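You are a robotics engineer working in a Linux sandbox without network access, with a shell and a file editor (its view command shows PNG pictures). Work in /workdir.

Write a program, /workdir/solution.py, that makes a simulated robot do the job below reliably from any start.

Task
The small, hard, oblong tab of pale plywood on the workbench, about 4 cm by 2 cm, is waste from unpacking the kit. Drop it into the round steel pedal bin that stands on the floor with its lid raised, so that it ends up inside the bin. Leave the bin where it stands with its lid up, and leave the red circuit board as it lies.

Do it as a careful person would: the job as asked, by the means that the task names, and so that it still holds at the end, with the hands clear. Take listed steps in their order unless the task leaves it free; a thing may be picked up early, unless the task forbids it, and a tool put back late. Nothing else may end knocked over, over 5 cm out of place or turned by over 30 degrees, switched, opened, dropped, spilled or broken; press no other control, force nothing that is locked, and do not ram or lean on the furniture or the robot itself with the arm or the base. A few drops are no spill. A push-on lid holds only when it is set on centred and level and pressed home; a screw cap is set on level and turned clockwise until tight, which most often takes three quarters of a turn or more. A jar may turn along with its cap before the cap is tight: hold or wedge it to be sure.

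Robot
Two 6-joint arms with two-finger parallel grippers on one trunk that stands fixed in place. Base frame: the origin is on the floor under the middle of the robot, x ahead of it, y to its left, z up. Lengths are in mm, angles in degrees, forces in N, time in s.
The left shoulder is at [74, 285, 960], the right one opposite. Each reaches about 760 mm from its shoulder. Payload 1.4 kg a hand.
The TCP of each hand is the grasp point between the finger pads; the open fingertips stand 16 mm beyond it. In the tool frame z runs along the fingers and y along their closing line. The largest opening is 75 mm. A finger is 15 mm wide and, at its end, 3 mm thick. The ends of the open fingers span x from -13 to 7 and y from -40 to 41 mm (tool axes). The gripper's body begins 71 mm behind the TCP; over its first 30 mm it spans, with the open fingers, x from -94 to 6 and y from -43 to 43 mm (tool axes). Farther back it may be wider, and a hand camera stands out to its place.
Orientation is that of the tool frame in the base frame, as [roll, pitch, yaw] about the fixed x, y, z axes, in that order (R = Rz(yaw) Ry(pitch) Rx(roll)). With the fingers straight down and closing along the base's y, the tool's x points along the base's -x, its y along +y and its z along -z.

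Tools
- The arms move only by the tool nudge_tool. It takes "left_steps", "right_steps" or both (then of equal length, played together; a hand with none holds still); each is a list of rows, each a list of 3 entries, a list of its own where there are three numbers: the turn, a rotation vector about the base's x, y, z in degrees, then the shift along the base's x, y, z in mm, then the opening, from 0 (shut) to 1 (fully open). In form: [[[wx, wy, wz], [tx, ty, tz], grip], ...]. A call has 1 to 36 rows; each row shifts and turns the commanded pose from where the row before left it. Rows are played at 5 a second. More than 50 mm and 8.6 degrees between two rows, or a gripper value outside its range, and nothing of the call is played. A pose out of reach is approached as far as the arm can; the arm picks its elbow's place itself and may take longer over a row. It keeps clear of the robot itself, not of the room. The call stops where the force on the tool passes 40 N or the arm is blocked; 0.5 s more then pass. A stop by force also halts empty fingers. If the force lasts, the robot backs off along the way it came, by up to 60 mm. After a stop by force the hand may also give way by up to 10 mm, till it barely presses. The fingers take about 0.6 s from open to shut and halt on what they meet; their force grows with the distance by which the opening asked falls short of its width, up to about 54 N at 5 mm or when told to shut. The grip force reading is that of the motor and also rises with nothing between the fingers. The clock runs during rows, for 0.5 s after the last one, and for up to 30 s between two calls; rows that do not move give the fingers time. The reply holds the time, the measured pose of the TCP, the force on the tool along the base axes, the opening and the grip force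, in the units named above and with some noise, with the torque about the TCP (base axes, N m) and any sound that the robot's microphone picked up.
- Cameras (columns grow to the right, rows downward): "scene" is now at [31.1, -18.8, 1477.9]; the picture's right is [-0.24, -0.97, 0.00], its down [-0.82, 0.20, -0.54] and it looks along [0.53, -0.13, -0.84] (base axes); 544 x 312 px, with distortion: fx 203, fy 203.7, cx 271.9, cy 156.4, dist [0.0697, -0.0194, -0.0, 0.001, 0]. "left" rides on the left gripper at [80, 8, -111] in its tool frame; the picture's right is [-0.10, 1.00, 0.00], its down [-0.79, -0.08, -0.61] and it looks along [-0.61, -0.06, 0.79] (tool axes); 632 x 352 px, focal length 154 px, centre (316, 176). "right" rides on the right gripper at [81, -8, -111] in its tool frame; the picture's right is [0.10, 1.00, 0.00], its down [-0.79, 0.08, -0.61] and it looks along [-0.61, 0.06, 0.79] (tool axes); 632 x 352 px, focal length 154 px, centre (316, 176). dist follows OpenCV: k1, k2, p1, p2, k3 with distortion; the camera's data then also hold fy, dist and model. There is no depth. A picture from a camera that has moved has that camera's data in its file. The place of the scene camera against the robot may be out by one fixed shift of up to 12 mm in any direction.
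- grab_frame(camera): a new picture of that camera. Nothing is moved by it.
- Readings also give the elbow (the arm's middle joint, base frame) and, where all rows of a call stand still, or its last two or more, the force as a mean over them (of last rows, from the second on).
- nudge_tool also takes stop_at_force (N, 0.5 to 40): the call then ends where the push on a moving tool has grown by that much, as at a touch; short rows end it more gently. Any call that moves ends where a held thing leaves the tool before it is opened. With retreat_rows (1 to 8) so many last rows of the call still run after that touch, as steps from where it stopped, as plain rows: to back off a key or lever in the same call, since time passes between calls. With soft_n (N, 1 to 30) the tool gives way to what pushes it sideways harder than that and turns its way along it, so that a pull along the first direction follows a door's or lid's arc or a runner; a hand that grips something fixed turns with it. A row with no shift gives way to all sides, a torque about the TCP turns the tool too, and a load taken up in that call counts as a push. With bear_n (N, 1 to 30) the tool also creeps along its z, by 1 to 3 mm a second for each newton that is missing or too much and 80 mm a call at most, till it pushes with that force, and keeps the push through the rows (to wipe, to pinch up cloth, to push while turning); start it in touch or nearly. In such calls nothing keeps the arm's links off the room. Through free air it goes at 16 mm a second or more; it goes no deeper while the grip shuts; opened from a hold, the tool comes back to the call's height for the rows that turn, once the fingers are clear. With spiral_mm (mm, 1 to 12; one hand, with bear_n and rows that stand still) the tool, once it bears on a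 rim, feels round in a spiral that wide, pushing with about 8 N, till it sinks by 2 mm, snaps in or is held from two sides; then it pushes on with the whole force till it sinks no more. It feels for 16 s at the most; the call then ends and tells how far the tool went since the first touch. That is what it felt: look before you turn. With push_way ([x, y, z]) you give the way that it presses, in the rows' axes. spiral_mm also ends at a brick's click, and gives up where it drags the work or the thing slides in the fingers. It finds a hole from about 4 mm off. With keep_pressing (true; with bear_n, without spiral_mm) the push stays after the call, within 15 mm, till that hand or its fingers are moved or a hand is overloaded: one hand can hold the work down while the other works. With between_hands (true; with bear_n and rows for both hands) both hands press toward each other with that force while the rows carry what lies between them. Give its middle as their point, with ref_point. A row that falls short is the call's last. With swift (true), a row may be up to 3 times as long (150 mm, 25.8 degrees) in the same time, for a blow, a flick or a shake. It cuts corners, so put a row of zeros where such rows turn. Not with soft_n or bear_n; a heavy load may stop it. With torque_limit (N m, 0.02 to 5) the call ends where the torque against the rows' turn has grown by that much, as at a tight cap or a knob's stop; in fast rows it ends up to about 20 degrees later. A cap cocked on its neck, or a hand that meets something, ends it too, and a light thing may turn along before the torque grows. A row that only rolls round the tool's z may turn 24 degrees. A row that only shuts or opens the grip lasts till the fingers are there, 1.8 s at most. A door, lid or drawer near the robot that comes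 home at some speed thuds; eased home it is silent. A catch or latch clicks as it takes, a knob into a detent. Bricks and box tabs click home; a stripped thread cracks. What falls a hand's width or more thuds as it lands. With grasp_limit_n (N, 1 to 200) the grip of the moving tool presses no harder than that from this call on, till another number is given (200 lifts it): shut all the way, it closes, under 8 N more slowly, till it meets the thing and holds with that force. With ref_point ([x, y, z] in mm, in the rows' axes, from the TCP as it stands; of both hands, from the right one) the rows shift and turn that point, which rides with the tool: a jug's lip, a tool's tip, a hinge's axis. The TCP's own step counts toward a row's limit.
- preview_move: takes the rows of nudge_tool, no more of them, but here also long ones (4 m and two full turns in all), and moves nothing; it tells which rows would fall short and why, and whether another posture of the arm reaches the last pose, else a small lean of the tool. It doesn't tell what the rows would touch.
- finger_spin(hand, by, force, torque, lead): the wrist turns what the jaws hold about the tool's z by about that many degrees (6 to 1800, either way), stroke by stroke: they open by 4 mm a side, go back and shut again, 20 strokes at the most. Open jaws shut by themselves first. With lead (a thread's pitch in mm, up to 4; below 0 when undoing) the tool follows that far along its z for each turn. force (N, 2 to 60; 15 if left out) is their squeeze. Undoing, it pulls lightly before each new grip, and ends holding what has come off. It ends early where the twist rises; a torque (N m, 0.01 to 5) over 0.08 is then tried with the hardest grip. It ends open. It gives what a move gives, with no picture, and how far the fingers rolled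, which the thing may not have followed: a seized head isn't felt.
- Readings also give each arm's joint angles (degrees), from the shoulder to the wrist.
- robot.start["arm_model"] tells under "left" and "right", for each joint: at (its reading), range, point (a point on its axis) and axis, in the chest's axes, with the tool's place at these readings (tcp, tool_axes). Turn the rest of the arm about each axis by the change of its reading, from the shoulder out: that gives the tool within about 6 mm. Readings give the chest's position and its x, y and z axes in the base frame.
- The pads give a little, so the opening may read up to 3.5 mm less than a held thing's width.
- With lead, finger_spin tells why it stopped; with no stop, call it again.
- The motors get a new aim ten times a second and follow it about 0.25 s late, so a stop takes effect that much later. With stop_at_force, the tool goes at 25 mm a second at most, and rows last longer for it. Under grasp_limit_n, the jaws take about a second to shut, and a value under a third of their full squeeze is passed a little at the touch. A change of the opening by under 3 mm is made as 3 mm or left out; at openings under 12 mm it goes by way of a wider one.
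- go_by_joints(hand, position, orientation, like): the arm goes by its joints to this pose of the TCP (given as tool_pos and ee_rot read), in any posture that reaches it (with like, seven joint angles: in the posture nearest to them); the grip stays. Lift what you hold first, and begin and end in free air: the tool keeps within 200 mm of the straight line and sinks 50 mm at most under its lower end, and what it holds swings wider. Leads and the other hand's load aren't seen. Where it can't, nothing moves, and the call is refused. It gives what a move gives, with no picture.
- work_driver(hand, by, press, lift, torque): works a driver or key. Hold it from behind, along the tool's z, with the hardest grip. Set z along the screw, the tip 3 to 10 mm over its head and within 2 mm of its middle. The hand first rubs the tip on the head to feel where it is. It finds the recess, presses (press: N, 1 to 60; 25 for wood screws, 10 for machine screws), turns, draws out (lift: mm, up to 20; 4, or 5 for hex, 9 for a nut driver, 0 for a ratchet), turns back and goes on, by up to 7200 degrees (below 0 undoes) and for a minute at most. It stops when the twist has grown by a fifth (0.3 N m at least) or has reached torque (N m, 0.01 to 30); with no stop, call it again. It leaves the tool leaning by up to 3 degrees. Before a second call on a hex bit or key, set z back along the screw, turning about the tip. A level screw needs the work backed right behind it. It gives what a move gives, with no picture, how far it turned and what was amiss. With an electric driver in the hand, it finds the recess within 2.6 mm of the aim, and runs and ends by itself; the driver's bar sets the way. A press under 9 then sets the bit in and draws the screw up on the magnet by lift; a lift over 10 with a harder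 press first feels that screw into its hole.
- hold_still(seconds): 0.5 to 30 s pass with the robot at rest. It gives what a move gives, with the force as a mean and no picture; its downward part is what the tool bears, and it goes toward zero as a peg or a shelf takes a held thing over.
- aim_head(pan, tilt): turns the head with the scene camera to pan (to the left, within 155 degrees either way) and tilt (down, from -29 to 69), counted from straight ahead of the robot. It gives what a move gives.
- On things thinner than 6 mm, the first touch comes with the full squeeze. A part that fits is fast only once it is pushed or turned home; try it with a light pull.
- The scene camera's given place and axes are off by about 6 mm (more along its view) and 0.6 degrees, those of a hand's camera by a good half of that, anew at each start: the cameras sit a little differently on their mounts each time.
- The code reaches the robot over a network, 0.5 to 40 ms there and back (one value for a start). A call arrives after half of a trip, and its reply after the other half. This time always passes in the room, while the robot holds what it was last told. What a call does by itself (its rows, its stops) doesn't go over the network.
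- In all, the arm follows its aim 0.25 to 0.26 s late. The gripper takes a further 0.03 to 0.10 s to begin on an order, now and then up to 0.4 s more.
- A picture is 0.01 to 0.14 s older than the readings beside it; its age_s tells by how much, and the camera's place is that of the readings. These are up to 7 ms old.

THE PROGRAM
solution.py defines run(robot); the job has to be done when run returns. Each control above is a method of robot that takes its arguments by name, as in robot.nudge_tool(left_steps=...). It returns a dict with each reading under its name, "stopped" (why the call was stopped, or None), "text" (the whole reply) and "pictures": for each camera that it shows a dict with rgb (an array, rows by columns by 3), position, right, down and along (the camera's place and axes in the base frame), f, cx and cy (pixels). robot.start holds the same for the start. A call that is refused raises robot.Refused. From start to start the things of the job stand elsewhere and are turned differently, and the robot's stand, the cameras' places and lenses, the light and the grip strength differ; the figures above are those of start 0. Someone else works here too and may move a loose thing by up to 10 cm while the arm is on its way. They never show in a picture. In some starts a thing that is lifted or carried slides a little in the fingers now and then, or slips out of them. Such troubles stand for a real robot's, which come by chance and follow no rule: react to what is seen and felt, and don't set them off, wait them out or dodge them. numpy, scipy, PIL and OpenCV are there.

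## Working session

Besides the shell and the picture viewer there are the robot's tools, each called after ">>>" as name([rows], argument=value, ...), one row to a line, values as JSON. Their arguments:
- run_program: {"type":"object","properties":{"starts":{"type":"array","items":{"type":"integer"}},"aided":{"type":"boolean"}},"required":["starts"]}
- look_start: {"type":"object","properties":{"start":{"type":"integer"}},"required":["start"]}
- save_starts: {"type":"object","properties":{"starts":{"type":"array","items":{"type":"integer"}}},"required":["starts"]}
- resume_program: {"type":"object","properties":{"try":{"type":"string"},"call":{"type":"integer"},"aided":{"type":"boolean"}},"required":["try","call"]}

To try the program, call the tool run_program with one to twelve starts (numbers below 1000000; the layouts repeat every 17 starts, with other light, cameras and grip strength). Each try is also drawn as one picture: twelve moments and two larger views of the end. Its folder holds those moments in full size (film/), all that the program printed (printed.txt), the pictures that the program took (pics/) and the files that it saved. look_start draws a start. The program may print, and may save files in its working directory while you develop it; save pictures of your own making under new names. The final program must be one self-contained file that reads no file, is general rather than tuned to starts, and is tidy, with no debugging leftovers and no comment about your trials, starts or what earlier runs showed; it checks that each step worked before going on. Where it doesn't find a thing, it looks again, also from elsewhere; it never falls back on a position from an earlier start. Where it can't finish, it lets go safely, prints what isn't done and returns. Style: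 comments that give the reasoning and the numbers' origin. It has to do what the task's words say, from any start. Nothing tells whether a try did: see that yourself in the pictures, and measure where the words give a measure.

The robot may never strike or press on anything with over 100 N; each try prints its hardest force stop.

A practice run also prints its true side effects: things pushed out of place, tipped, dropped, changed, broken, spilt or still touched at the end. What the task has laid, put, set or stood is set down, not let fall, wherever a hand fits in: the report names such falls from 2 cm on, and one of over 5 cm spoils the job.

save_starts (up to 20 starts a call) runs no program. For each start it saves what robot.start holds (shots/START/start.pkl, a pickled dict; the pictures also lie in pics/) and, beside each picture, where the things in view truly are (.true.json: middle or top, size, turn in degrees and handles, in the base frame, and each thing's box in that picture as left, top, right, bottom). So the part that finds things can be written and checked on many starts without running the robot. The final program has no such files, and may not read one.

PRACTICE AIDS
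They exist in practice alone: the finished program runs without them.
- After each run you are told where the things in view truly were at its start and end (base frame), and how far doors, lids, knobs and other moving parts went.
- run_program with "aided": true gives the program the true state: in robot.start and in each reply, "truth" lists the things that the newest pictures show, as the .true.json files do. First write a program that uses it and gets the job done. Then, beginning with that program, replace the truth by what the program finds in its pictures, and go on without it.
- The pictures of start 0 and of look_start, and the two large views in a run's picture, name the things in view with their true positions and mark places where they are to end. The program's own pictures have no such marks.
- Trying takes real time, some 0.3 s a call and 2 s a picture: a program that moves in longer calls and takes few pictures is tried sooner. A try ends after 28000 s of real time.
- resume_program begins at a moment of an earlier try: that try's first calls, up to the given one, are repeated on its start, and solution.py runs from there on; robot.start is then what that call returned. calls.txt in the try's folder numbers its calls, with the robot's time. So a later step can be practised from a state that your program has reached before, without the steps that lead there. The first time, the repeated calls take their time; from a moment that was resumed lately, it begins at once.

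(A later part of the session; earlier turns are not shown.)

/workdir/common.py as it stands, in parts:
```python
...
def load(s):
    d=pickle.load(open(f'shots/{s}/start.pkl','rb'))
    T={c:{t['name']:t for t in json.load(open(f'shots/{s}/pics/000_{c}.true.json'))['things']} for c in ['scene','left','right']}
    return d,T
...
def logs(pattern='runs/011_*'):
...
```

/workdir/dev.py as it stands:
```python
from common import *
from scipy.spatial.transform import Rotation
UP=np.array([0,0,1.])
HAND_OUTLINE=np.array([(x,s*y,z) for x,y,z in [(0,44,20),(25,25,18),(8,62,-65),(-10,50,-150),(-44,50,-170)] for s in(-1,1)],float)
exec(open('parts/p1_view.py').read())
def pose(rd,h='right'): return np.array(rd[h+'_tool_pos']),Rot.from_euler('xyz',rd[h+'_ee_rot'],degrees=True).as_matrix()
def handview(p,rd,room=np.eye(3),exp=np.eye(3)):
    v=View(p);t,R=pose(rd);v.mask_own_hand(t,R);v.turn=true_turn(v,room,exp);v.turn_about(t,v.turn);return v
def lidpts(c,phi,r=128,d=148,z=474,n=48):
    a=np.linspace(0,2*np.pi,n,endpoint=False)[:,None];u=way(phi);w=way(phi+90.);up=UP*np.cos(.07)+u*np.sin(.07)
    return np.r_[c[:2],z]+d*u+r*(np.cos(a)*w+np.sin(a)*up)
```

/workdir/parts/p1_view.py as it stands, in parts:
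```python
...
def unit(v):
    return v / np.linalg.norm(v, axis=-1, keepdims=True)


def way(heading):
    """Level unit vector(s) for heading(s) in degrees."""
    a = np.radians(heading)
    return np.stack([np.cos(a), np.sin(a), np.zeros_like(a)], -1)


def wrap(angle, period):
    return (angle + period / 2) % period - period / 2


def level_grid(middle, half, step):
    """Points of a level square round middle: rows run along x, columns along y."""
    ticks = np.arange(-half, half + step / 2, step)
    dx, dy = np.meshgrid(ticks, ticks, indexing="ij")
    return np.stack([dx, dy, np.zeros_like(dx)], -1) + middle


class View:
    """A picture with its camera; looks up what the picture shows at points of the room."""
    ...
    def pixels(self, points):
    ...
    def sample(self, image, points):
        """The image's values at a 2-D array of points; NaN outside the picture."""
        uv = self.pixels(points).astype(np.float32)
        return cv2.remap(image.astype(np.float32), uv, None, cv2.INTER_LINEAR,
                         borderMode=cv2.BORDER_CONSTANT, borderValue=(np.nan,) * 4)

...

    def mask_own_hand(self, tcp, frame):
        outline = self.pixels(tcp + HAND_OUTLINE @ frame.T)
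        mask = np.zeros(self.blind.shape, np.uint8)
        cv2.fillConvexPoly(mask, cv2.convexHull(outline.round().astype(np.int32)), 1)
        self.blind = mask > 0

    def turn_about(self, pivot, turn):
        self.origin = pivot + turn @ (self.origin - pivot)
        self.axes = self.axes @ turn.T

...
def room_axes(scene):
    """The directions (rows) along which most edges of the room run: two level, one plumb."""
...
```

View /workdir/pics/m.png

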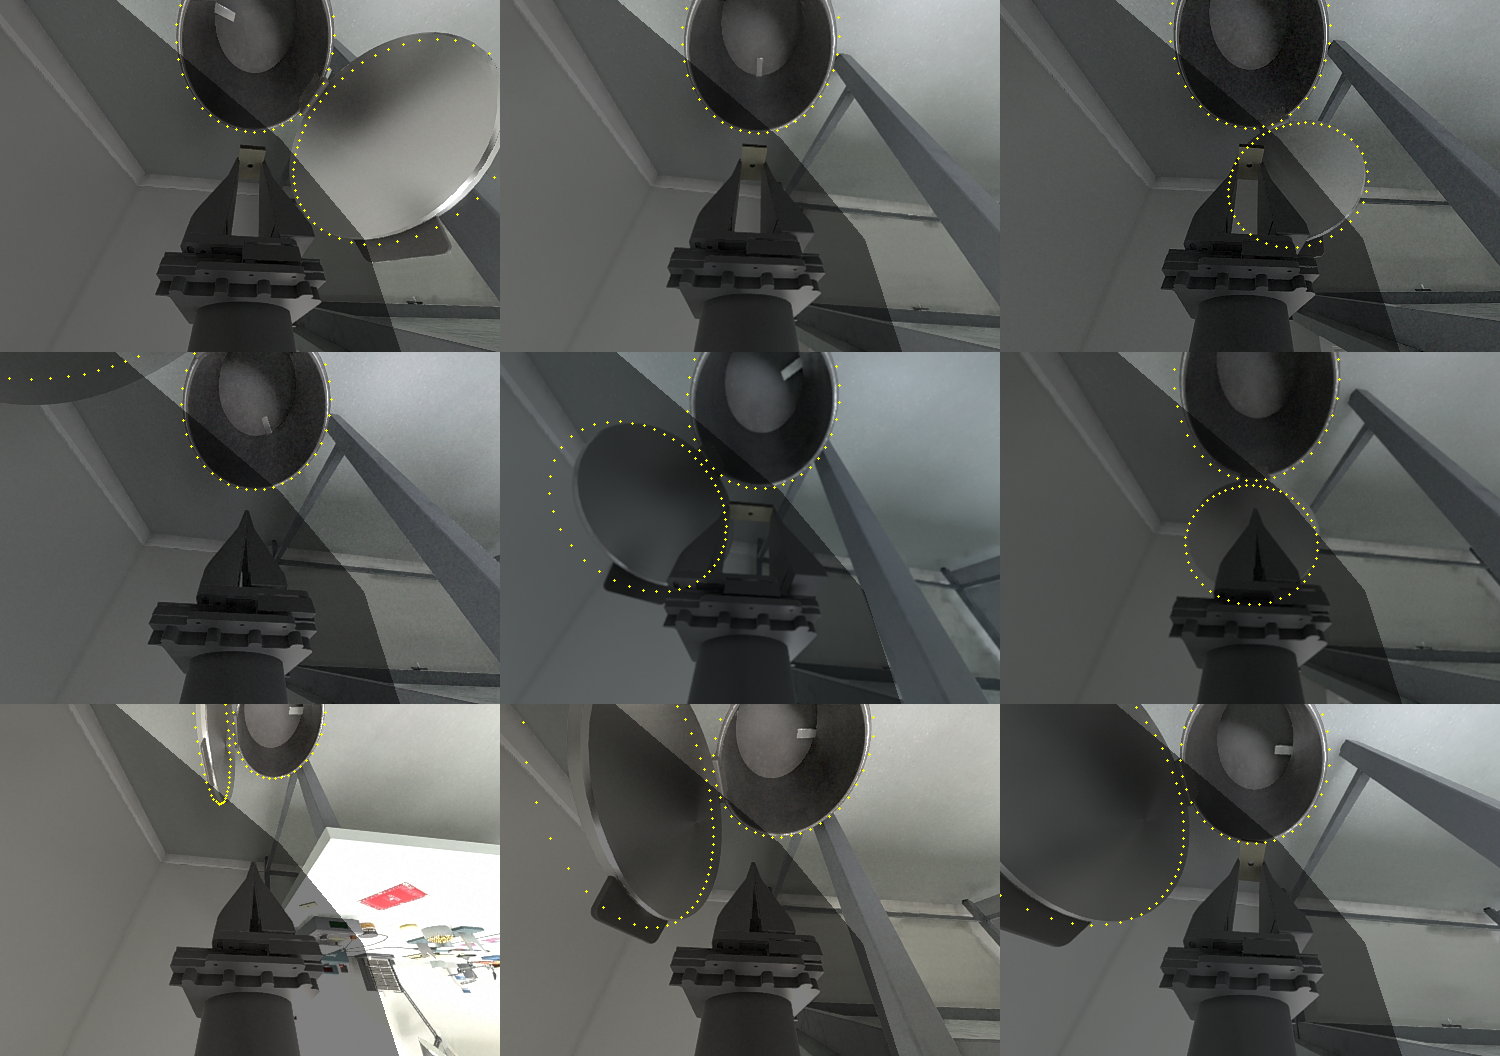

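```bash
cd /workdir && cat > parts/p2_find.py <<'E'
# ---------------------------------------------------------------- finding things

@dataclass
class Tab:
    middle: np.ndarray  # of its top face
    heading: float      # of its long side
    scale: float        # its seen size over its real size, at the height searched


@dataclass
class Bin:
    middle: np.ndarray  # of its mouth
    lid_heading: float  # from the mouth's middle to the lid


def bench_colour(top):
    """The bench's colour in a top view: it is the largest bright thing there."""
    seen = top[np.isfinite(top).all(-1)]
    if len(seen) < 100:
        return None
    bright = seen.mean(1)
    return np.median(seen[bright > 0.8 * np.percentile(bright, 92)], axis=0) + 1e-3


def bare_bench(top, colour):
    """Where a top view shows the bench's own colour, shaded by a third at the most."""
    ratio = np.nan_to_num(top) / colour
    light = ratio.mean(-1)
    return (light > 0.66) & (np.ptp(ratio, axis=-1) < 0.13 * light)


def find_tab(view, middle, half, step):
    """The tab on the level through middle, within half of it, or None."""
    grid = level_grid(middle, half, step)
    top = view.sample(view.rgb, grid)
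    colour = bench_colour(top)
    if colour is None:
        return None
    ratio = cv2.GaussianBlur(np.nan_to_num(top) / colour, (0, 0), 1.0)
    # Against the bench's colour the plywood measures 0.79 in red, 0.74 in green and
    # 0.61 in blue, whatever the cast. Red less blue is zero on the bench, in its shade
    # and on the tab's burnt sides, so its sum gives the top face's area despite blur.
    tan = ratio[..., 0] - ratio[..., 2]
    likely = (tan > 0.07) & (ratio[..., 1] > 0.72 * ratio[..., 0])
    count, labels, stats, _ = cv2.connectedComponentsWithStats(likely.astype(np.uint8))
    bare = bare_bench(top, colour)
    best, best_misfit = None, 3.0
    for label in range(1, count):
        if not 0.25 < stats[label, cv2.CC_STAT_AREA] * step ** 2 / TAB_AREA < 3:
            continue
        away = ndimage.distance_transform_edt(labels != label) * step
        core = (away == 0) & (tan >= np.percentile(tan[away == 0], 50))
        # The floor of 20 % shuts out the grain around the face.
        weight = np.clip((tan / np.median(tan[core]) - 0.2) / 0.6, 0, 1) * (away <= 4)
        centre = np.average(grid, axis=(0, 1), weights=weight)
        spread = np.cov(grid[..., :2].reshape(-1, 2).T, aweights=weight.ravel(), ddof=0)
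        variances, directions = np.linalg.eigh(spread)
        width, length = np.sqrt(12 * variances)  # a rectangle's variance is side^2 / 12
        scale = np.sqrt(weight.sum() * step ** 2 / TAB_AREA)
        red, green, blue = np.median(ratio[core], axis=0)
        ring = bare[(away > 8) & (away < 20)].mean()
        # Each term is 1 at a miss that blur or light can still explain.
        misfit = np.linalg.norm([np.log(scale) / 0.2,
                                 np.log(length / width * TAB_WIDTH / TAB_LENGTH) / 0.25,
                                 (blue / red - 0.77) / 0.08,
                                 np.log(green / 0.74) / 0.25,
                                 (1 - ring) / 0.35])
        if misfit < best_misfit:
            heading = np.degrees(np.arctan2(directions[1, 1], directions[0, 1]))
            best, best_misfit = Tab(centre, heading, scale), misfit
    return best


def bench_outline(scene, tab_middle):
    """The convex outline (x, y) of the bench's top around the tab, or None."""
    step = 3.0
    grid = level_grid(tab_middle - TAB_THICK * UP, 300, step)
    top = scene.sample(scene.rgb, grid)
    bare = bare_bench(top, bench_colour(top)).astype(np.uint8)
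    # Opening by 7 cells (21 mm) cuts off skirting and other thin bright things behind it.
    bare = cv2.morphologyEx(bare, cv2.MORPH_OPEN, np.ones((7, 7), np.uint8))
    labels = cv2.connectedComponents(bare)[1]
    beside = labels[(np.linalg.norm(grid - tab_middle, axis=-1) < 80) & (labels > 0)]
    if not len(beside):
        return None
    points = grid[labels == np.bincount(beside).argmax()][:, :2]
    return cv2.convexHull(points.astype(np.float32))[:, 0]


def mouth_contrast(view, middle, half, step):
    """For each point of a level grid: how well a bin's dark mouth fits round it."""
    margin = int(np.ceil((MOUTH_RADIUS + 15) / step))
    shade = view.sample(view.shade(), level_grid(middle, half + margin * step, step))
    size = len(shade) - 2 * margin

    def shifted(offset):
        i, j = margin + np.round(offset[:2] / step).astype(int)
        return shade[i:i + size, j:j + size]

    # Inside, the mouth is 3 times darker than rim and floor. Clipping the contrast makes
    # a whole round count for more than a short stretch of a stronger edge.
    gap = 2 * step
    rays = way(np.arange(0, 360, 7.5))
    return np.mean([np.nan_to_num(np.clip(shifted((MOUTH_RADIUS + gap) * ray)
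                                          - shifted((MOUTH_RADIUS - gap) * ray), -0.3, 0.5))
                    for ray in rays], axis=0) / 0.5


def find_mouth(views, middle, half):
    """The middle of the bin's mouth within half of middle, or None.

    All views vote for the place; the first (a hand's) then gives it to 2 mm.
    """
    for step, voters in ((5.0, views), (2.0, views[:1])):
        votes = np.mean([mouth_contrast(v, middle, half, step) for v in voters], axis=0)
        votes = cv2.GaussianBlur(votes, (0, 0), 1.0)
        middle = level_grid(middle, half, step)[np.unravel_index(votes.argmax(), votes.shape)]
        half = 30
    # A mouth in full view scores 0.8 to 1, other dark things under 0.35.
    return middle if votes.max() > 0.4 else None


def lid_frame(mouth, heading):
    """The raised lid's middle and its axes (rows): sideways, upward, outward."""
    out = way(heading)
    back = np.radians(LID_OPEN - 90)
    axes = np.array([np.cross(UP, out), UP * np.cos(back) + out * np.sin(back),
                     out * np.cos(back) - UP * np.sin(back)])
    return mouth + LID_OUT * out + LID_UP * UP, axes


def find_lid(views, mouth):
    """The heading at which the raised lid's outline lies best on the views' edges."""
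    headings = np.arange(0, 360, 3.0)
    circle = LID_RADIUS * way(np.arange(0, 360, 6.0))
    outlines = np.array([middle + circle @ axes
                         for middle, axes in (lid_frame(mouth, h) for h in headings)])
    votes = np.zeros(len(headings))
    for view in views:
        uv = view.pixels(outlines)
        along = np.roll(uv, 1, axis=1) - np.roll(uv, -1, axis=1)
        normal = unit(along[..., ::-1] * [1, -1] + 1e-9)
        shade = view.shade().astype(np.float32)
        across = [cv2.remap(shade, (uv + k * normal).astype(np.float32), None, cv2.INTER_LINEAR,
                            borderMode=cv2.BORDER_CONSTANT, borderValue=np.nan)
                  for k in (-2.5, -1.25, 0, 1.25, 2.5)]
        # Steel against the grey floor is a faint edge, so 10 % already counts in full.
        # What is out of sight counts as a plain stretch of floor with its grain.
        edge = np.minimum(abs(np.diff(across, axis=0)).max(0), 0.1)
        votes += np.nan_to_num(edge, nan=0.035).mean(1)
    return headings[ndimage.gaussian_filter1d(votes, 1.0, mode="wrap").argmax()]
E
python3 - <<'E'
s=open('/workdir/dev.py').read()
s=s.replace("[(0,44,20),(25,25,18),(8,62,-65),(-10,50,-150),(-44,50,-170)]","[(0,44,20),(25,25,18),(8,62,-65),(-20,45,-140)]")
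s=s.replace("def pose(","""from dataclasses import dataclass
from scipy import ndimage
TAB_LENGTH,TAB_WIDTH,TAB_THICK=42,22,5;TAB_AREA=42*22-30;MOUTH_RADIUS=116;LID_OPEN=94;LID_OUT=144;LID_UP=129;LID_RADIUS=123
exec(open('parts/p2_find.py').read())
def pose(""")
open('/workdir/dev.py','w').write(s)
E
cat > e8.py <<'E'
from dev import *
import time
for s in list(range(17))+list(range(100,140)):
    d,TT=load(s);T=TT['right'];t0=time.time()
    sc=View(d['pictures']['scene']);h=handview(d['pictures']['right'],d,room_axes(sc))
    t=find_tab(sc,np.array([500,-100,765.]),350,2.)
    tt=TT['scene']['plywood spacer'];b=T['pedal bin']
    o=[s]
    if t:
        o+=[(t.middle-tt['centre'])[:2].round().tolist(),round(wrap(t.heading-tt['yaw'],180)),round(float(t.scale),2)]
        B=bench_outline(sc,t.middle);o.append(B[(B.sum(1)).argmin()].round().tolist())
    else:o.append('NO TAB')
    m=find_mouth([h,sc],np.array([450,-300,345.]),350)
    if m is None:o.append('NO BIN')
    else:o+=['bin',(m-b['centre'])[:2].round().tolist()]+[int(wrap(find_lid(v,m)-b['yaw']-90,360)) for v in([h,sc],[h],[sc])]
    print(*o,round(time.time()-t0,1),end='\n' if s%2 else '   ||   ')
E
python3 e8.py
```

```text
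0 [-1.0, -7.0] -1 1.05 [378.0, -150.0] bin [0.0, -1.0] 1 67 -2 0.2   ||   1 [2.0, -4.0] 0 1.03 [432.0, -99.0] bin [2.0, -4.0] -1 -4 -1 0.2
2 [8.0, 4.0] -1 1.06 [388.0, -98.0] bin [1.0, 7.0] 0 174 0 0.2   ||   3 [4.0, -9.0] 0 1.03 [434.0, -158.0] bin [1.0, 2.0] 5 2 8 0.2
4 [4.0, 13.0] -2 1.02 [382.0, -84.0] bin [-2.0, -9.0] 1 1 1 0.2   ||   5 [1.0, 3.0] 0 1.01 [433.0, -94.0] bin [-1.0, 2.0] 1 121 -2 0.2
6 [-6.0, 3.0] -2 1.02 [424.0, -142.0] bin [1.0, -4.0] 60 126 72 0.2   ||   7 [-7.0, -8.0] -2 1.02 [472.0, -55.0] bin [2.0, 4.0] 4 4 1 0.2
8 [13.0, -4.0] -2 1.07 [391.0, -50.0] bin [1.0, -5.0] -1 152 -1 0.2   ||   9 [3.0, 8.0] 1 1.05 [432.0, -88.0] bin [-2.0, 0.0] 1 -77 4 0.2
10 [11.0, -5.0] 1 1.08 [392.0, -104.0] bin [2.0, 10.0] -4 14 -7 0.2   ||   11 [6.0, -4.0] 1 1.06 [385.0, -151.0] bin [0.0, -6.0] -1 -1 -1 0.2
12 [7.0, -9.0] 2 1.07 [434.0, -102.0] bin [-4.0, 0.0] 0 0 0 0.2   ||   13 [13.0, 1.0] 0 1.02 [442.0, -145.0] bin [4.0, 0.0] -2 -50 -2 0.2
14 [9.0, -10.0] -3 1.08 [387.0, -109.0] bin [-5.0, -5.0] -1 -1 -4 0.2   ||   15 [3.0, 6.0] 6 1.0 [383.0, -141.0] bin [-1.0, 1.0] 68 65 74 0.2
16 [3.0, 0.0] 0 1.04 [433.0, -149.0] bin [3.0, 6.0] -3 -75 0 0.2   ||   100 [13.0, -3.0] 1 1.04 [393.0, -150.0] bin [5.0, 0.0] 68 65 -10 0.2   ||   101 [2.0, 4.0] 1 1.05 [429.0, -142.0] bin [-2.0, -5.0] 0 -3 0 0.2
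102 [9.0, -5.0] 7 0.94 [388.0, -148.0] bin [1.0, -8.0] 1 52 1 0.2   ||   103 [14.0, -7.0] -3 1.05 [441.0, -102.0] bin [-2.0, -9.0] 2 -1 5 0.2
104 [18.0, -9.0] -1 1.07 [398.0, -111.0] bin [-2.0, -4.0] 0 -165 0 0.2   ||   105 [7.0, 1.0] -2 1.05 [437.0, -148.0] bin [2.0, -3.0] -4 -1 -10 0.2
106 [3.0, 9.0] -1 1.01 [384.0, -88.0] bin [3.0, -2.0] 1 1 1 0.2   ||   107 [18.0, 7.0] 1 1.04 [447.0, -90.0] bin [3.0, -4.0] 43 127 1 0.2
108 [2.0, -10.0] -3 1.03 [432.0, -158.0] bin [2.0, 4.0] -6 129 -6 0.2   ||   109 [-2.0, -4.0] -2 1.01 [477.0, -48.0] NO BIN 0.1
110 [-1.0, 3.0] 2 1.05 [377.0, -43.0] bin [2.0, 0.0] -1 -1 -1 0.2   ||   111 [-0.0, -2.0] 1 1.08 [429.0, -98.0] bin [2.0, -2.0] -2 -77 -2 0.1
112 [2.0, 7.0] 0 0.99 [383.0, -89.0] bin [2.0, 3.0] -1 -4 2 0.2   ||   113 [3.0, -3.0] -1 1.09 [382.0, -150.0] bin [-5.0, -8.0] -2 -2 1 0.2
114 [-11.0, -3.0] -1 1.06 [419.0, -102.0] bin [5.0, 4.0] -3 0 -3 0.1   ||   115 [2.0, -13.0] 0 1.03 [434.0, -162.0] bin [5.0, 2.0] -2 -53 -2 0.2
116 [8.0, 7.0] -2 1.07 [386.0, -92.0] bin [4.0, -6.0] 2 26 2 0.2   ||   117 [15.0, -10.0] 0 1.02 [395.0, -160.0] bin [2.0, 1.0] 77 74 -10 0.2
118 [-2.0, -1.0] 0 1.02 [428.0, -150.0] bin [-1.0, 1.0] 0 -3 0 0.2   ||   119 [4.0, 2.0] -1 1.06 [386.0, -144.0] bin [2.0, 6.0] 1 58 1 0.2
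120 [5.0, -0.0] 1 1.07 [435.0, -98.0] bin [0.0, -6.0] -1 -1 2 0.2   ||   121 [-10.0, -6.0] -3 1.04 [370.0, -99.0] bin [6.0, 2.0] 171 171 171 0.2
122 [6.0, 9.0] 2 1.0 [436.0, -137.0] NO BIN 0.2   ||   123 [-1.0, -5.0] 0 1.03 [380.0, -102.0] bin [5.0, 1.0] 1 1 1 0.2
124 [-10.0, 13.0] 2 1.01 [422.0, -84.0] bin [4.0, 0.0] 43 124 43 0.2   ||   125 [7.0, 6.0] -3 1.05 [437.0, -142.0] bin [7.0, 5.0] 138 120 0 0.2
126 [8.0, -3.0] -3 1.03 [487.0, -50.0] bin [4.0, -6.0] -2 -2 -2 0.2   ||   127 [8.0, 2.0] 1 1.04 [386.0, -44.0] bin [4.0, -10.0] 164 155 164 0.2
128 [11.0, 8.0] -1 1.09 [437.0, -88.0] bin [-1.0, 8.0] 1 -77 1 0.1   ||   129 [3.0, -1.0] 1 1.04 [384.0, -100.0] bin [2.0, 6.0] -4 -4 -4 0.2
130 [5.0, 2.0] 1 1.04 [384.0, -145.0] bin [-3.0, 2.0] -2 148 1 0.2   ||   131 [-4.0, -8.0] -1 1.07 [426.0, -104.0] bin [3.0, 5.0] -3 -3 -3 0.2
132 [3.0, -10.0] -2 1.06 [432.0, -156.0] NO BIN 0.1   ||   133 [4.0, 13.0] -1 1.03 [385.0, -86.0] bin [4.0, 3.0] 2 5 2 0.2
134 [3.0, -11.0] 1 1.02 [383.0, -158.0] bin [3.0, 5.0] 80 89 77 0.2   ||   135 [10.0, -1.0] 1 1.07 [437.0, -147.0] bin [-5.0, -3.0] 0 -3 3 0.2
136 NO TAB bin [4.0, 2.0] 58 55 -5 0.1   ||   137 [4.0, 0.0] 0 1.07 [434.0, -98.0] bin [3.0, -8.0] 2 -1 5 0.2
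138 [7.0, -8.0] 0 1.03 [387.0, -107.0] bin [6.0, -3.0] 168 171 0 0.2   ||   139 [7.0, -0.0] -1 1.02 [437.0, -149.0] bin [-3.0, -8.0] -4 -1 -7 0.2
```

```bash
cd /workdir && cat > e9.py <<'E'
from dev import *
ims=[]
for s in [6,15,121,124,127,109,122,132]:
    d,TT=load(s);b=TT['right']['pedal bin']
    sc=View(d['pictures']['scene']);h=handview(d['pictures']['right'],d,room_axes(sc))
    m=np.r_[b['centre'][:2],345.]
    for v in(h,sc):
        im=(255*(v.rgb/255.)**.7).astype(np.uint8);im[v.blind]=im[v.blind]*[1,.8,.8]
        c=v.pixels(m[None])[0].astype(int);K=2.5
        im=cv2.warpAffine(im,np.array([[K,0,200-K*c[0]],[0,K,(120 if v is h else 170)-K*c[1]]]),(400,300),flags=cv2.INTER_CUBIC)
        for ph,col in((b['yaw']+90.,(0,255,0)),(find_lid([v],m),(255,0,0))):
            mid,ax=lid_frame(m,ph)
            for u in (v.pixels(mid+123*way(np.arange(0,360,15.))@ax)-c)*K+[200,120 if v is h else 170]: cv2.circle(im,tuple(u.round().astype(int).tolist()),1,col,-1)
        cv2.putText(im,str(s)+' %.2f'%mouth_contrast(v,m,16,2.).max(),(3,18),0,.6,(255,255,0),2);ims.append(im)
cv2.imwrite('pics/m.png',np.vstack([np.hstack(ims[i:i+4]) for i in range(0,16,4)])[...,::-1])
E
python3 e9.py
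```

```text
(no output)
```

View /workdir/pics/m.png

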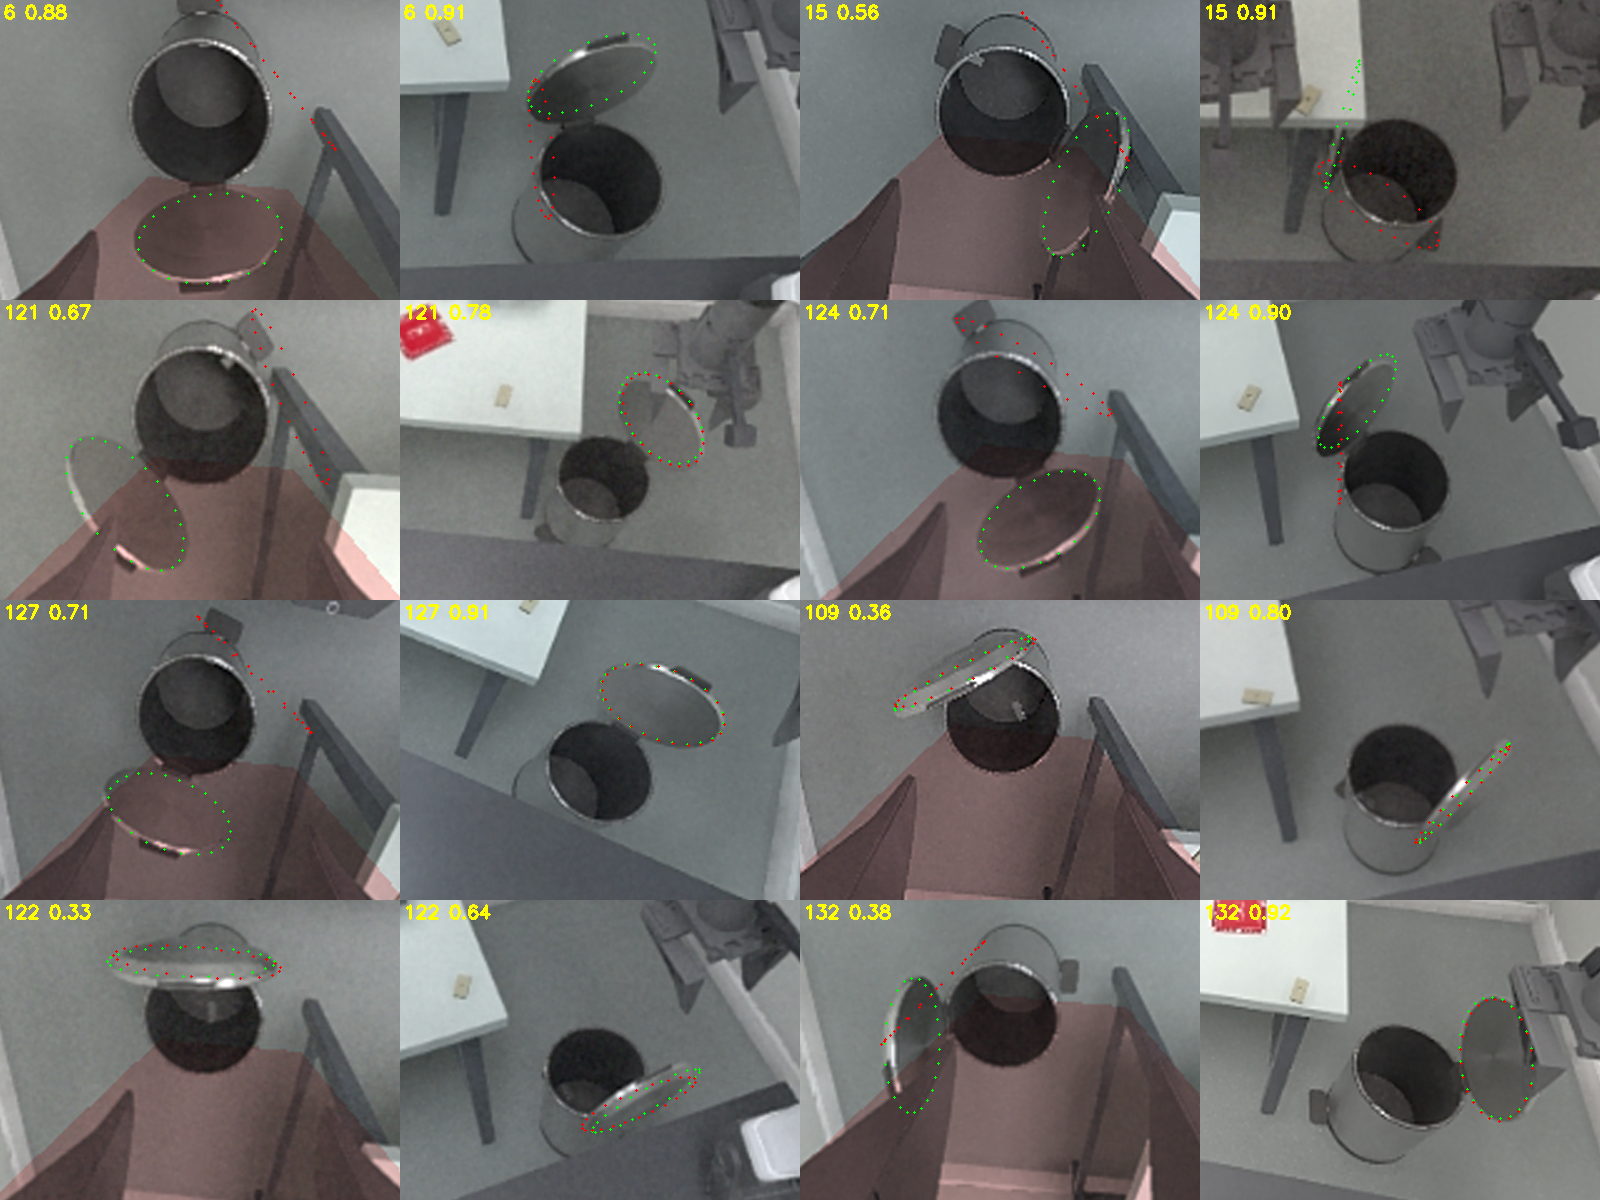

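```bash
cd /workdir && python3 - <<'E'
s=open('parts/p1_view.py').read()
a=s.index("    def mask_own_hand");b=s.index("    def turn_about")
s=s[:a]+'''    def silhouette(self, points):
        """The pixels that a convex body with these corners covers."""
        hull = cv2.convexHull(self.pixels(points).round().astype(np.int32))
        return cv2.fillConvexPoly(np.zeros(self.blind.shape, np.uint8), hull, 1) > 0

    def mask_own_hand(self, tcp, frame, opening, holding):
        finger = FINGER_CORNERS + [0, opening / 2, 0]
        parts = [finger, finger * [1, -1, 1], BODY_CORNERS] + [HELD_CORNERS] * holding
        for corners in parts:
            self.blind |= self.silhouette(tcp + corners @ frame.T)

'''+s[b:]
open('parts/p1_view.py','w').write(s)
s=open('parts/p2_find.py').read()
a=s.index("def find_lid")
s=s[:a]+'''def lid_votes(view, mouth):
    """For each of LID_HEADINGS: how much the view's edges speak for a lid there."""
    circle = way(np.arange(0, 360, 5.0))
    outlines = np.array([middle + LID_RADIUS * circle @ axes
                         for middle, axes in (lid_frame(mouth, h) for h in LID_HEADINGS)])
    uv = view.pixels(outlines)
    along = (np.roll(uv, 1, axis=1) - np.roll(uv, -1, axis=1)) / 2
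    normal = unit(along[..., ::-1] * [1, -1] + 1e-9)
    # The edges of the bin's own body would pass for a lid seen edge-on.
    rim = mouth + (BIN_RADIUS + 6) * circle
    shade = view.shade().astype(np.float32)
    shade[view.silhouette(np.vstack([rim, rim * [1, 1, 0]]))] = np.nan

    def at(places):
        return cv2.remap(shade, places.astype(np.float32), None, cv2.INTER_LINEAR,
                         borderMode=cv2.BORDER_CONSTANT, borderValue=np.nan)

    tangent = normal[..., ::-1] * [1, -1]
    edge = np.full(uv.shape[:2], np.nan)
    for shift in (-1.5, 0, 1.5):
        # An edge that runs with the outline changes across it and not along it.
        place = uv + shift * normal
        edge = np.fmax(edge, abs(at(place + normal) - at(place - normal))
                       - 2 * abs(at(place + tangent) - at(place - tangent)))
    # Steel against the grey floor is a faint edge, so 8 % already counts in full; plain
    # floor counts against the heading, and what is out of sight counts for nothing.
    evidence = np.nan_to_num(np.clip(edge / 0.08, 0, 1) - 0.25)
    return (evidence * np.minimum(np.linalg.norm(along, axis=-1), 3)).sum(1)
'''
open('parts/p2_find.py','w').write(s)
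s=open('dev.py').read()
s=s.replace("exec(open('parts/p1","""FINGER_CORNERS=np.array([(3,-3,18),(3,5,18),(-20,-3,-10),(9,-3,-60),(9,24,-62),(-70,-3,-62),(-70,24,-62)],float)
BODY_CORNERS=np.array([(x,s*y,z) for x,y,z in [(-20,52,-66),(9,52,-68),(9,45,-105),(-20,30,-150)] for s in(-1,1)],float)
HELD_CORNERS=np.array([(x,y,z) for x,z in[(24,8),(24,22),(-24,22),(-24,8)] for y in(-24,24)],float)
LID_HEADINGS=np.arange(0,360,3.);BIN_RADIUS=125
exec(open('parts/p1""")
s=s.replace("v.mask_own_hand(t,R)","v.mask_own_hand(t,R,rd['right_grip_width'],10<rd['right_grip_width']<43)")
open('dev.py','w').write(s)
E
cat > e10.py <<'E'
from dev import *
def res(v,tr):
    v=ndimage.gaussian_filter1d(v,1.,mode='wrap');e=wrap(LID_HEADINGS-tr,360)
    return '%d(%d/%d)'%(e[v.argmax()],v[abs(e)<12].max(),v[abs(e)>25].max())
for i,s in enumerate(list(range(17))+list(range(100,140))):
    d,TT=load(s);b=TT['right']['pedal bin']
    sc=View(d['pictures']['scene']);h=handview(d['pictures']['right'],d,room_axes(sc))
    m=find_mouth([h,sc],np.array([450,-300,345.]),350)
    if m is None:print(s,'NO BIN');continue
    a,c=lid_votes(h,m),lid_votes(sc,m)
    print(s,*[res(v,b['yaw']+90) for v in(a+c,a,c)],end='\n' if i%3==2 else '  ||  ')
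ims=[]
for d,k,c,p,rd,T in logs():
    if c!='right' or k not in(10,12):continue
    v=handview(p,rd);b=T['pedal bin'];m=find_mouth([v],np.array([450,-300,345.]),350)
    print(d[-2:],k,None if m is None else ((m-b['centre'])[:2].round(),res(lid_votes(v,m),b['yaw']+90)),end=' | ')
    im=p['rgb'].copy();im[v.blind]=im[v.blind]*.6+[80,0,0]
    if k==10 and d[-2:] in('17','26'):ims.append(im[90:,170:470])
d,_=load(2);v=handview(d['pictures']['right'],d);im=v.rgb.copy();im[v.blind]=im[v.blind]*.6+[80,0,0];ims.append(im[90:,170:470])
cv2.imwrite('pics/m.png',np.hstack(ims)[...,::-1])
E
python3 e10.py
```

```text
0 -2(87/10) -2(49/13) -5(38/5)  ||  1 -1(120/25) -1(55/14) -1(65/11)  ||  2 3(100/36) 3(47/23) 3(52/18)
3 5(45/18) -118(28/29) 14(19/1)  ||  4 1(81/28) 1(65/15) 10(21/13)  ||  5 -2(104/20) -2(61/22) -2(42/11)
6 0(99/37) 0(73/26) 9(32/15)  ||  7 4(61/13) 7(29/16) -2(38/3)  ||  8 -1(102/16) -1(36/21) -1(65/16)
9 1(92/36) -2(57/28) 7(41/19)  ||  10 -1(126/39) -1(61/21) -4(66/18)  ||  11 -1(102/15) -1(44/6) -1(58/11)
12 0(139/36) 0(67/21) 0(71/30)  ||  13 -5(82/51) -5(42/28) -5(40/23)  ||  14 -7(77/17) -4(56/20) -7(22/12)
15 -1(48/38) 29(34/36) -4(19/6)  ||  16 0(118/35) 0(63/29) 0(55/12)  ||  100 -4(38/34) -1(35/35) -10(11/2)
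101 -3(69/15) -3(40/9) -3(28/6)  ||  102 4(72/21) 4(52/12) -5(23/8)  ||  103 2(100/17) 2(45/16) 5(56/9)
104 0(109/46) 0(58/46) 0(50/17)  ||  105 -4(52/8) -1(34/17) -10(22/5)  ||  106 -2(87/21) -2(62/16) -2(25/10)
107 1(100/33) -2(53/35) 1(48/19)  ||  108 -3(109/42) 0(66/39) -6(56/8)  ||  109 1(53/22) -131(21/24) 1(32/2)
110 -1(107/15) -1(60/17) -1(47/11)  ||  111 1(118/44) 1(62/22) 1(56/23)  ||  112 -1(103/22) -1(35/8) -1(67/15)
113 1(103/19) -2(49/7) 1(54/11)  ||  114 -3(132/39) 0(79/28) -3(55/18)  ||  115 -2(109/45) -5(51/24) -2(58/24)
116 -1(78/13) -1(66/18) 2(13/-2)  ||  117 -1(56/37) -1(48/38) -10(15/4)  ||  118 0(101/1) 3(44/6) 0(58/1)
119 1(83/15) 7(51/11) -2(35/7)  ||  120 -1(87/12) -4(43/13) 2(47/5)  ||  121 0(75/45) 0(51/45) 0(23/13)
122 -4(41/29) -103(20/35) -7(20/0)  ||  123 -2(93/38) -2(66/18) -17(29/19)  ||  124 1(104/42) -2(73/38) 7(36/8)
125 0(107/36) 0(59/32) 0(48/12)  ||  126 1(54/15) 4(22/16) 1(33/0)  ||  127 -1(70/23) 83(24/26) -1(46/16)
128 1(141/38) 1(64/22) 1(77/30)  ||  129 -4(91/16) -4(47/6) -4(43/13)  ||  130 -2(115/20) -2(51/10) -2(64/11)
131 0(130/48) 0(74/26) 0(55/27)  ||  132 -2(113/25) -2(38/28) -2(75/3)  ||  133 -1(64/20) -4(57/24) 2(9/7)
134 -10(36/35) 11(36/35) -166(4/7)  ||  135 0(121/18) 0(57/14) 3(66/11)  ||  136 1(68/11) 7(46/14) -2(27/9)
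137 -1(64/21) -1(37/13) 2(30/7)  ||  138 0(119/47) 3(50/47) 0(71/23)  ||  139 -4(41/-1) 2(23/-6) -7(21/4)
17 10 (array([2., 3.]), '4(49/26)') | 17 12 (array([1., 1.]), '-2(57/8)') | 20 10 (array([4., 3.]), '-52(0/0)') | 20 12 (array([2., 1.]), '-52(0/6)') | 22 10 (array([6., 0.]), '-2(62/23)') | 22 12 (array([4., 2.]), '-2(34/10)') | 24 10 (array([ 3., -1.]), '4(5/1)') | 24 12 (array([ 3., -2.]), '-155(6/10)') | 26 10 (array([0., 3.]), '1(65/20)') | 26 12 (array([0., 3.]), '4(30/1)') | 27 10 (array([0., 8.]), '-1(69/20)') | 27 12 (array([-2.,  5.]), '-1(40/5)') | 29 10 (array([3., 1.]), '3(57/18)') | 29 12 (array([0., 2.]), '-15(24/10)') | 30 10 (array([1., 0.]), '4(55/30)') | 30 12 (array([ 0., -2.]), '4(28/4)') | 
```

View /workdir/pics/m.png

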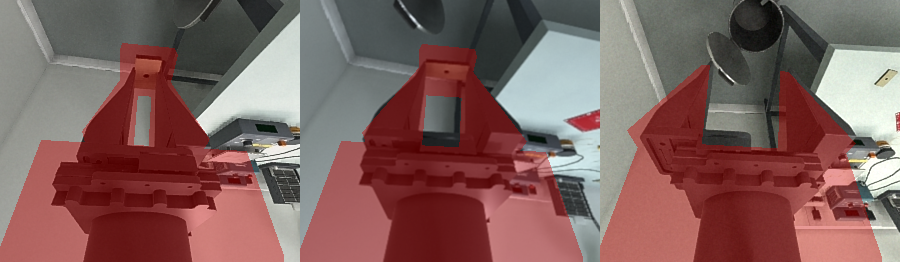

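```bash
cd /workdir && cat > parts/p3_arm.py <<'E'
# ---------------------------------------------------------------- the arm's reach and bulk

def hand_frame(heading, lean):
    """Tool axes (columns): the closing line level, the fingers leaning toward heading."""
    heading, lean = np.broadcast_arrays(np.asarray(heading, float), np.radians(lean))
    ahead, c, s = way(heading), np.cos(lean)[..., None], np.sin(lean)[..., None]
    return np.stack([-c * ahead - s * UP, np.cross(UP, ahead), s * ahead - c * UP], -1)


class ArmModel:
    """The right arm's kinematics, for many poses at once."""

    def __init__(self, start):
        model = start["arm_model"]["right"]
        chest, axes = np.array(start["chest position"]), np.array(start["chest axes"])
        real = [i for i, axis in enumerate(model["axis"]) if any(axis)]
        self.axes = unit(np.array(model["axis"], float)[real]) @ axes
        self.points = np.array(model["point"], float)[real] @ axes + chest
        self.tcp = np.array(model["tcp"]) @ axes + chest
        self.frame = Rotation.from_matrix((np.array(model["tool_axes"]) @ axes).T).as_matrix()
        self.at = np.array(model["at"], float)[real]
        # 3 degrees are kept from each stop. The elbow is straight at 15 degrees, where
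        # the arm can no longer be steered outward, so it stays 15 degrees short of that.
        self.low, self.high = (np.array(model["range"], float)[real] + [3, -3]).T
        self.low[2] = 30

    def bearing(self, point):
        """The heading of point as seen from the arm's first, upright axis."""
        dx, dy = (point - self.points[0])[:2]
        return np.degrees(np.arctan2(dy, dx))

    def forward(self, angles):
        """TCP, tool axes, and each joint's point and axis at these joint angles."""
        turn, shift = np.tile(np.eye(3), (len(angles), 1, 1)), np.zeros((len(angles), 3))
        points, axes = [], []
        for axis, point, change in zip(self.axes, self.points, (angles - self.at).T):
            points.append(turn @ point + shift)
            axes.append(turn @ axis)
            turn = turn @ Rotation.from_rotvec(change[:, None] * axis, degrees=True).as_matrix()
            shift = points[-1] - turn @ point
        return turn @ self.tcp + shift, turn @ self.frame, np.stack(points, 1), np.stack(axes, 1)

    def solve(self, tips, frames):
        """Whether the fingertips reach these poses with the elbow up, and the joints' points."""
        goal = tips - TIP * frames[:, :, 2]
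        angles = np.tile([0.0, 70, 70, 30, 90, 0], (len(goal), 1))
        lever = 200  # mm for each radian: the hand's length
        for _ in range(16):
            tcp, frame, points, axes = self.forward(angles)
            twist = Rotation.from_matrix(frames @ frame.transpose(0, 2, 1)).as_rotvec()
            miss = np.hstack([goal - tcp, lever * twist])
            slope = np.concatenate([np.cross(axes, tcp[:, None] - points), lever * axes], 2)
            step = np.linalg.solve(slope @ slope.transpose(0, 2, 1) + 50 * np.eye(6),
                                   slope @ miss[..., None])[..., 0]
            angles = np.clip(angles + np.clip(np.degrees(step), -25, 25), self.low, self.high)
        return np.linalg.norm(miss, axis=1) < 1.5, points

    def balls(self, tips, frames):
        """Reachability, and the middles and radii of balls that enclose hand and forearm."""
        reached, joints = self.solve(tips, frames)
        hand = tips[:, None] + (HAND_BALLS[:, :3] - [0, 0, TIP]) @ frames.transpose(0, 2, 1)
        elbow, wrist = joints[:, 2, None], joints[:, 3, None]
        share = np.linspace(0, 1, 6)[:, None]
        middles = np.concatenate([hand, joints[:, 4, None], wrist + share * (elbow - wrist)], 1)
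        return reached, middles, np.r_[HAND_BALLS[:, 3], WRIST_BALL, FOREARM_BALLS]
E
cat >> dev.py <<'E'
TIP=16
HAND_BALLS=np.array([(0,-30,3,16),(0,30,3,16),(-12,-34,-25,24),(-12,34,-25,24),(-15,-38,-65,30),(-15,38,-65,30),(-65,-38,-70,34),(-65,38,-70,34),(-44,0,-115,42),(-44,0,-165,42),(20,0,-125,22),(55,-4,-122,22),(88,-8,-119,30)],float)
WRIST_BALL=40;FOREARM_BALLS=[50,60,60,60,60,55]
exec(open('parts/p3_arm.py').read())
E
sed -i 's/(9,24,-62),(-70,-3,-62),(-70,24,-62)/(9,28,-58),(-70,-3,-62),(-70,28,-62)/; s/(3,5,18),(-20,-3,-10)/(3,7,18),(-20,-5,-10)/' dev.py
cat > e11.py <<'E'
from dev import *
ims=[]
def draw(v,rd,am,turn=np.eye(3),K=3):
    t,R=pose(rd);R=turn@R
    ok,M,r=am.balls((t+16*R[:,2])[None],R[None]);M=M[0]
    c=v.pixels(M[8:9])[0].astype(int);im=(255*(v.rgb/255.)**.6).astype(np.uint8)
    im=cv2.warpAffine(im,np.array([[K,0,200-K*c[0]],[0,K,200-K*c[1]]],float),(600,480),flags=cv2.INTER_CUBIC)
    g=np.random.default_rng(0).normal(size=(300,3));g=unit(g)
    for m,q in zip(M,r):
        h=cv2.convexHull(((v.pixels(m+q*g)-c)*K+200).astype(np.int32));cv2.polylines(im,[h],True,(255,255,0),1)
    ims.append(im)
for s in(14,4):
    d,_=load(s);draw(View(d['pictures']['scene']),d,ArmModel(d),handview(d['pictures']['right'],d).turn,2.5)
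for run in('runs/011_start26','runs/011_start27'):
  L=list(logs(run));am=ArmModel(L[0][4])
  for d,k,c,p,rd,T in L:
    if c=='right':turn=handview(p,rd).turn
    if c=='scene' and k in(7,11): draw(View(p),rd,am,turn,4)
cv2.imwrite('pics/m.png',np.vstack([np.hstack(ims[i:i+3]) for i in range(0,6,3)])[...,::-1])
E
python3 e11.py
```

```text
(no output)
```

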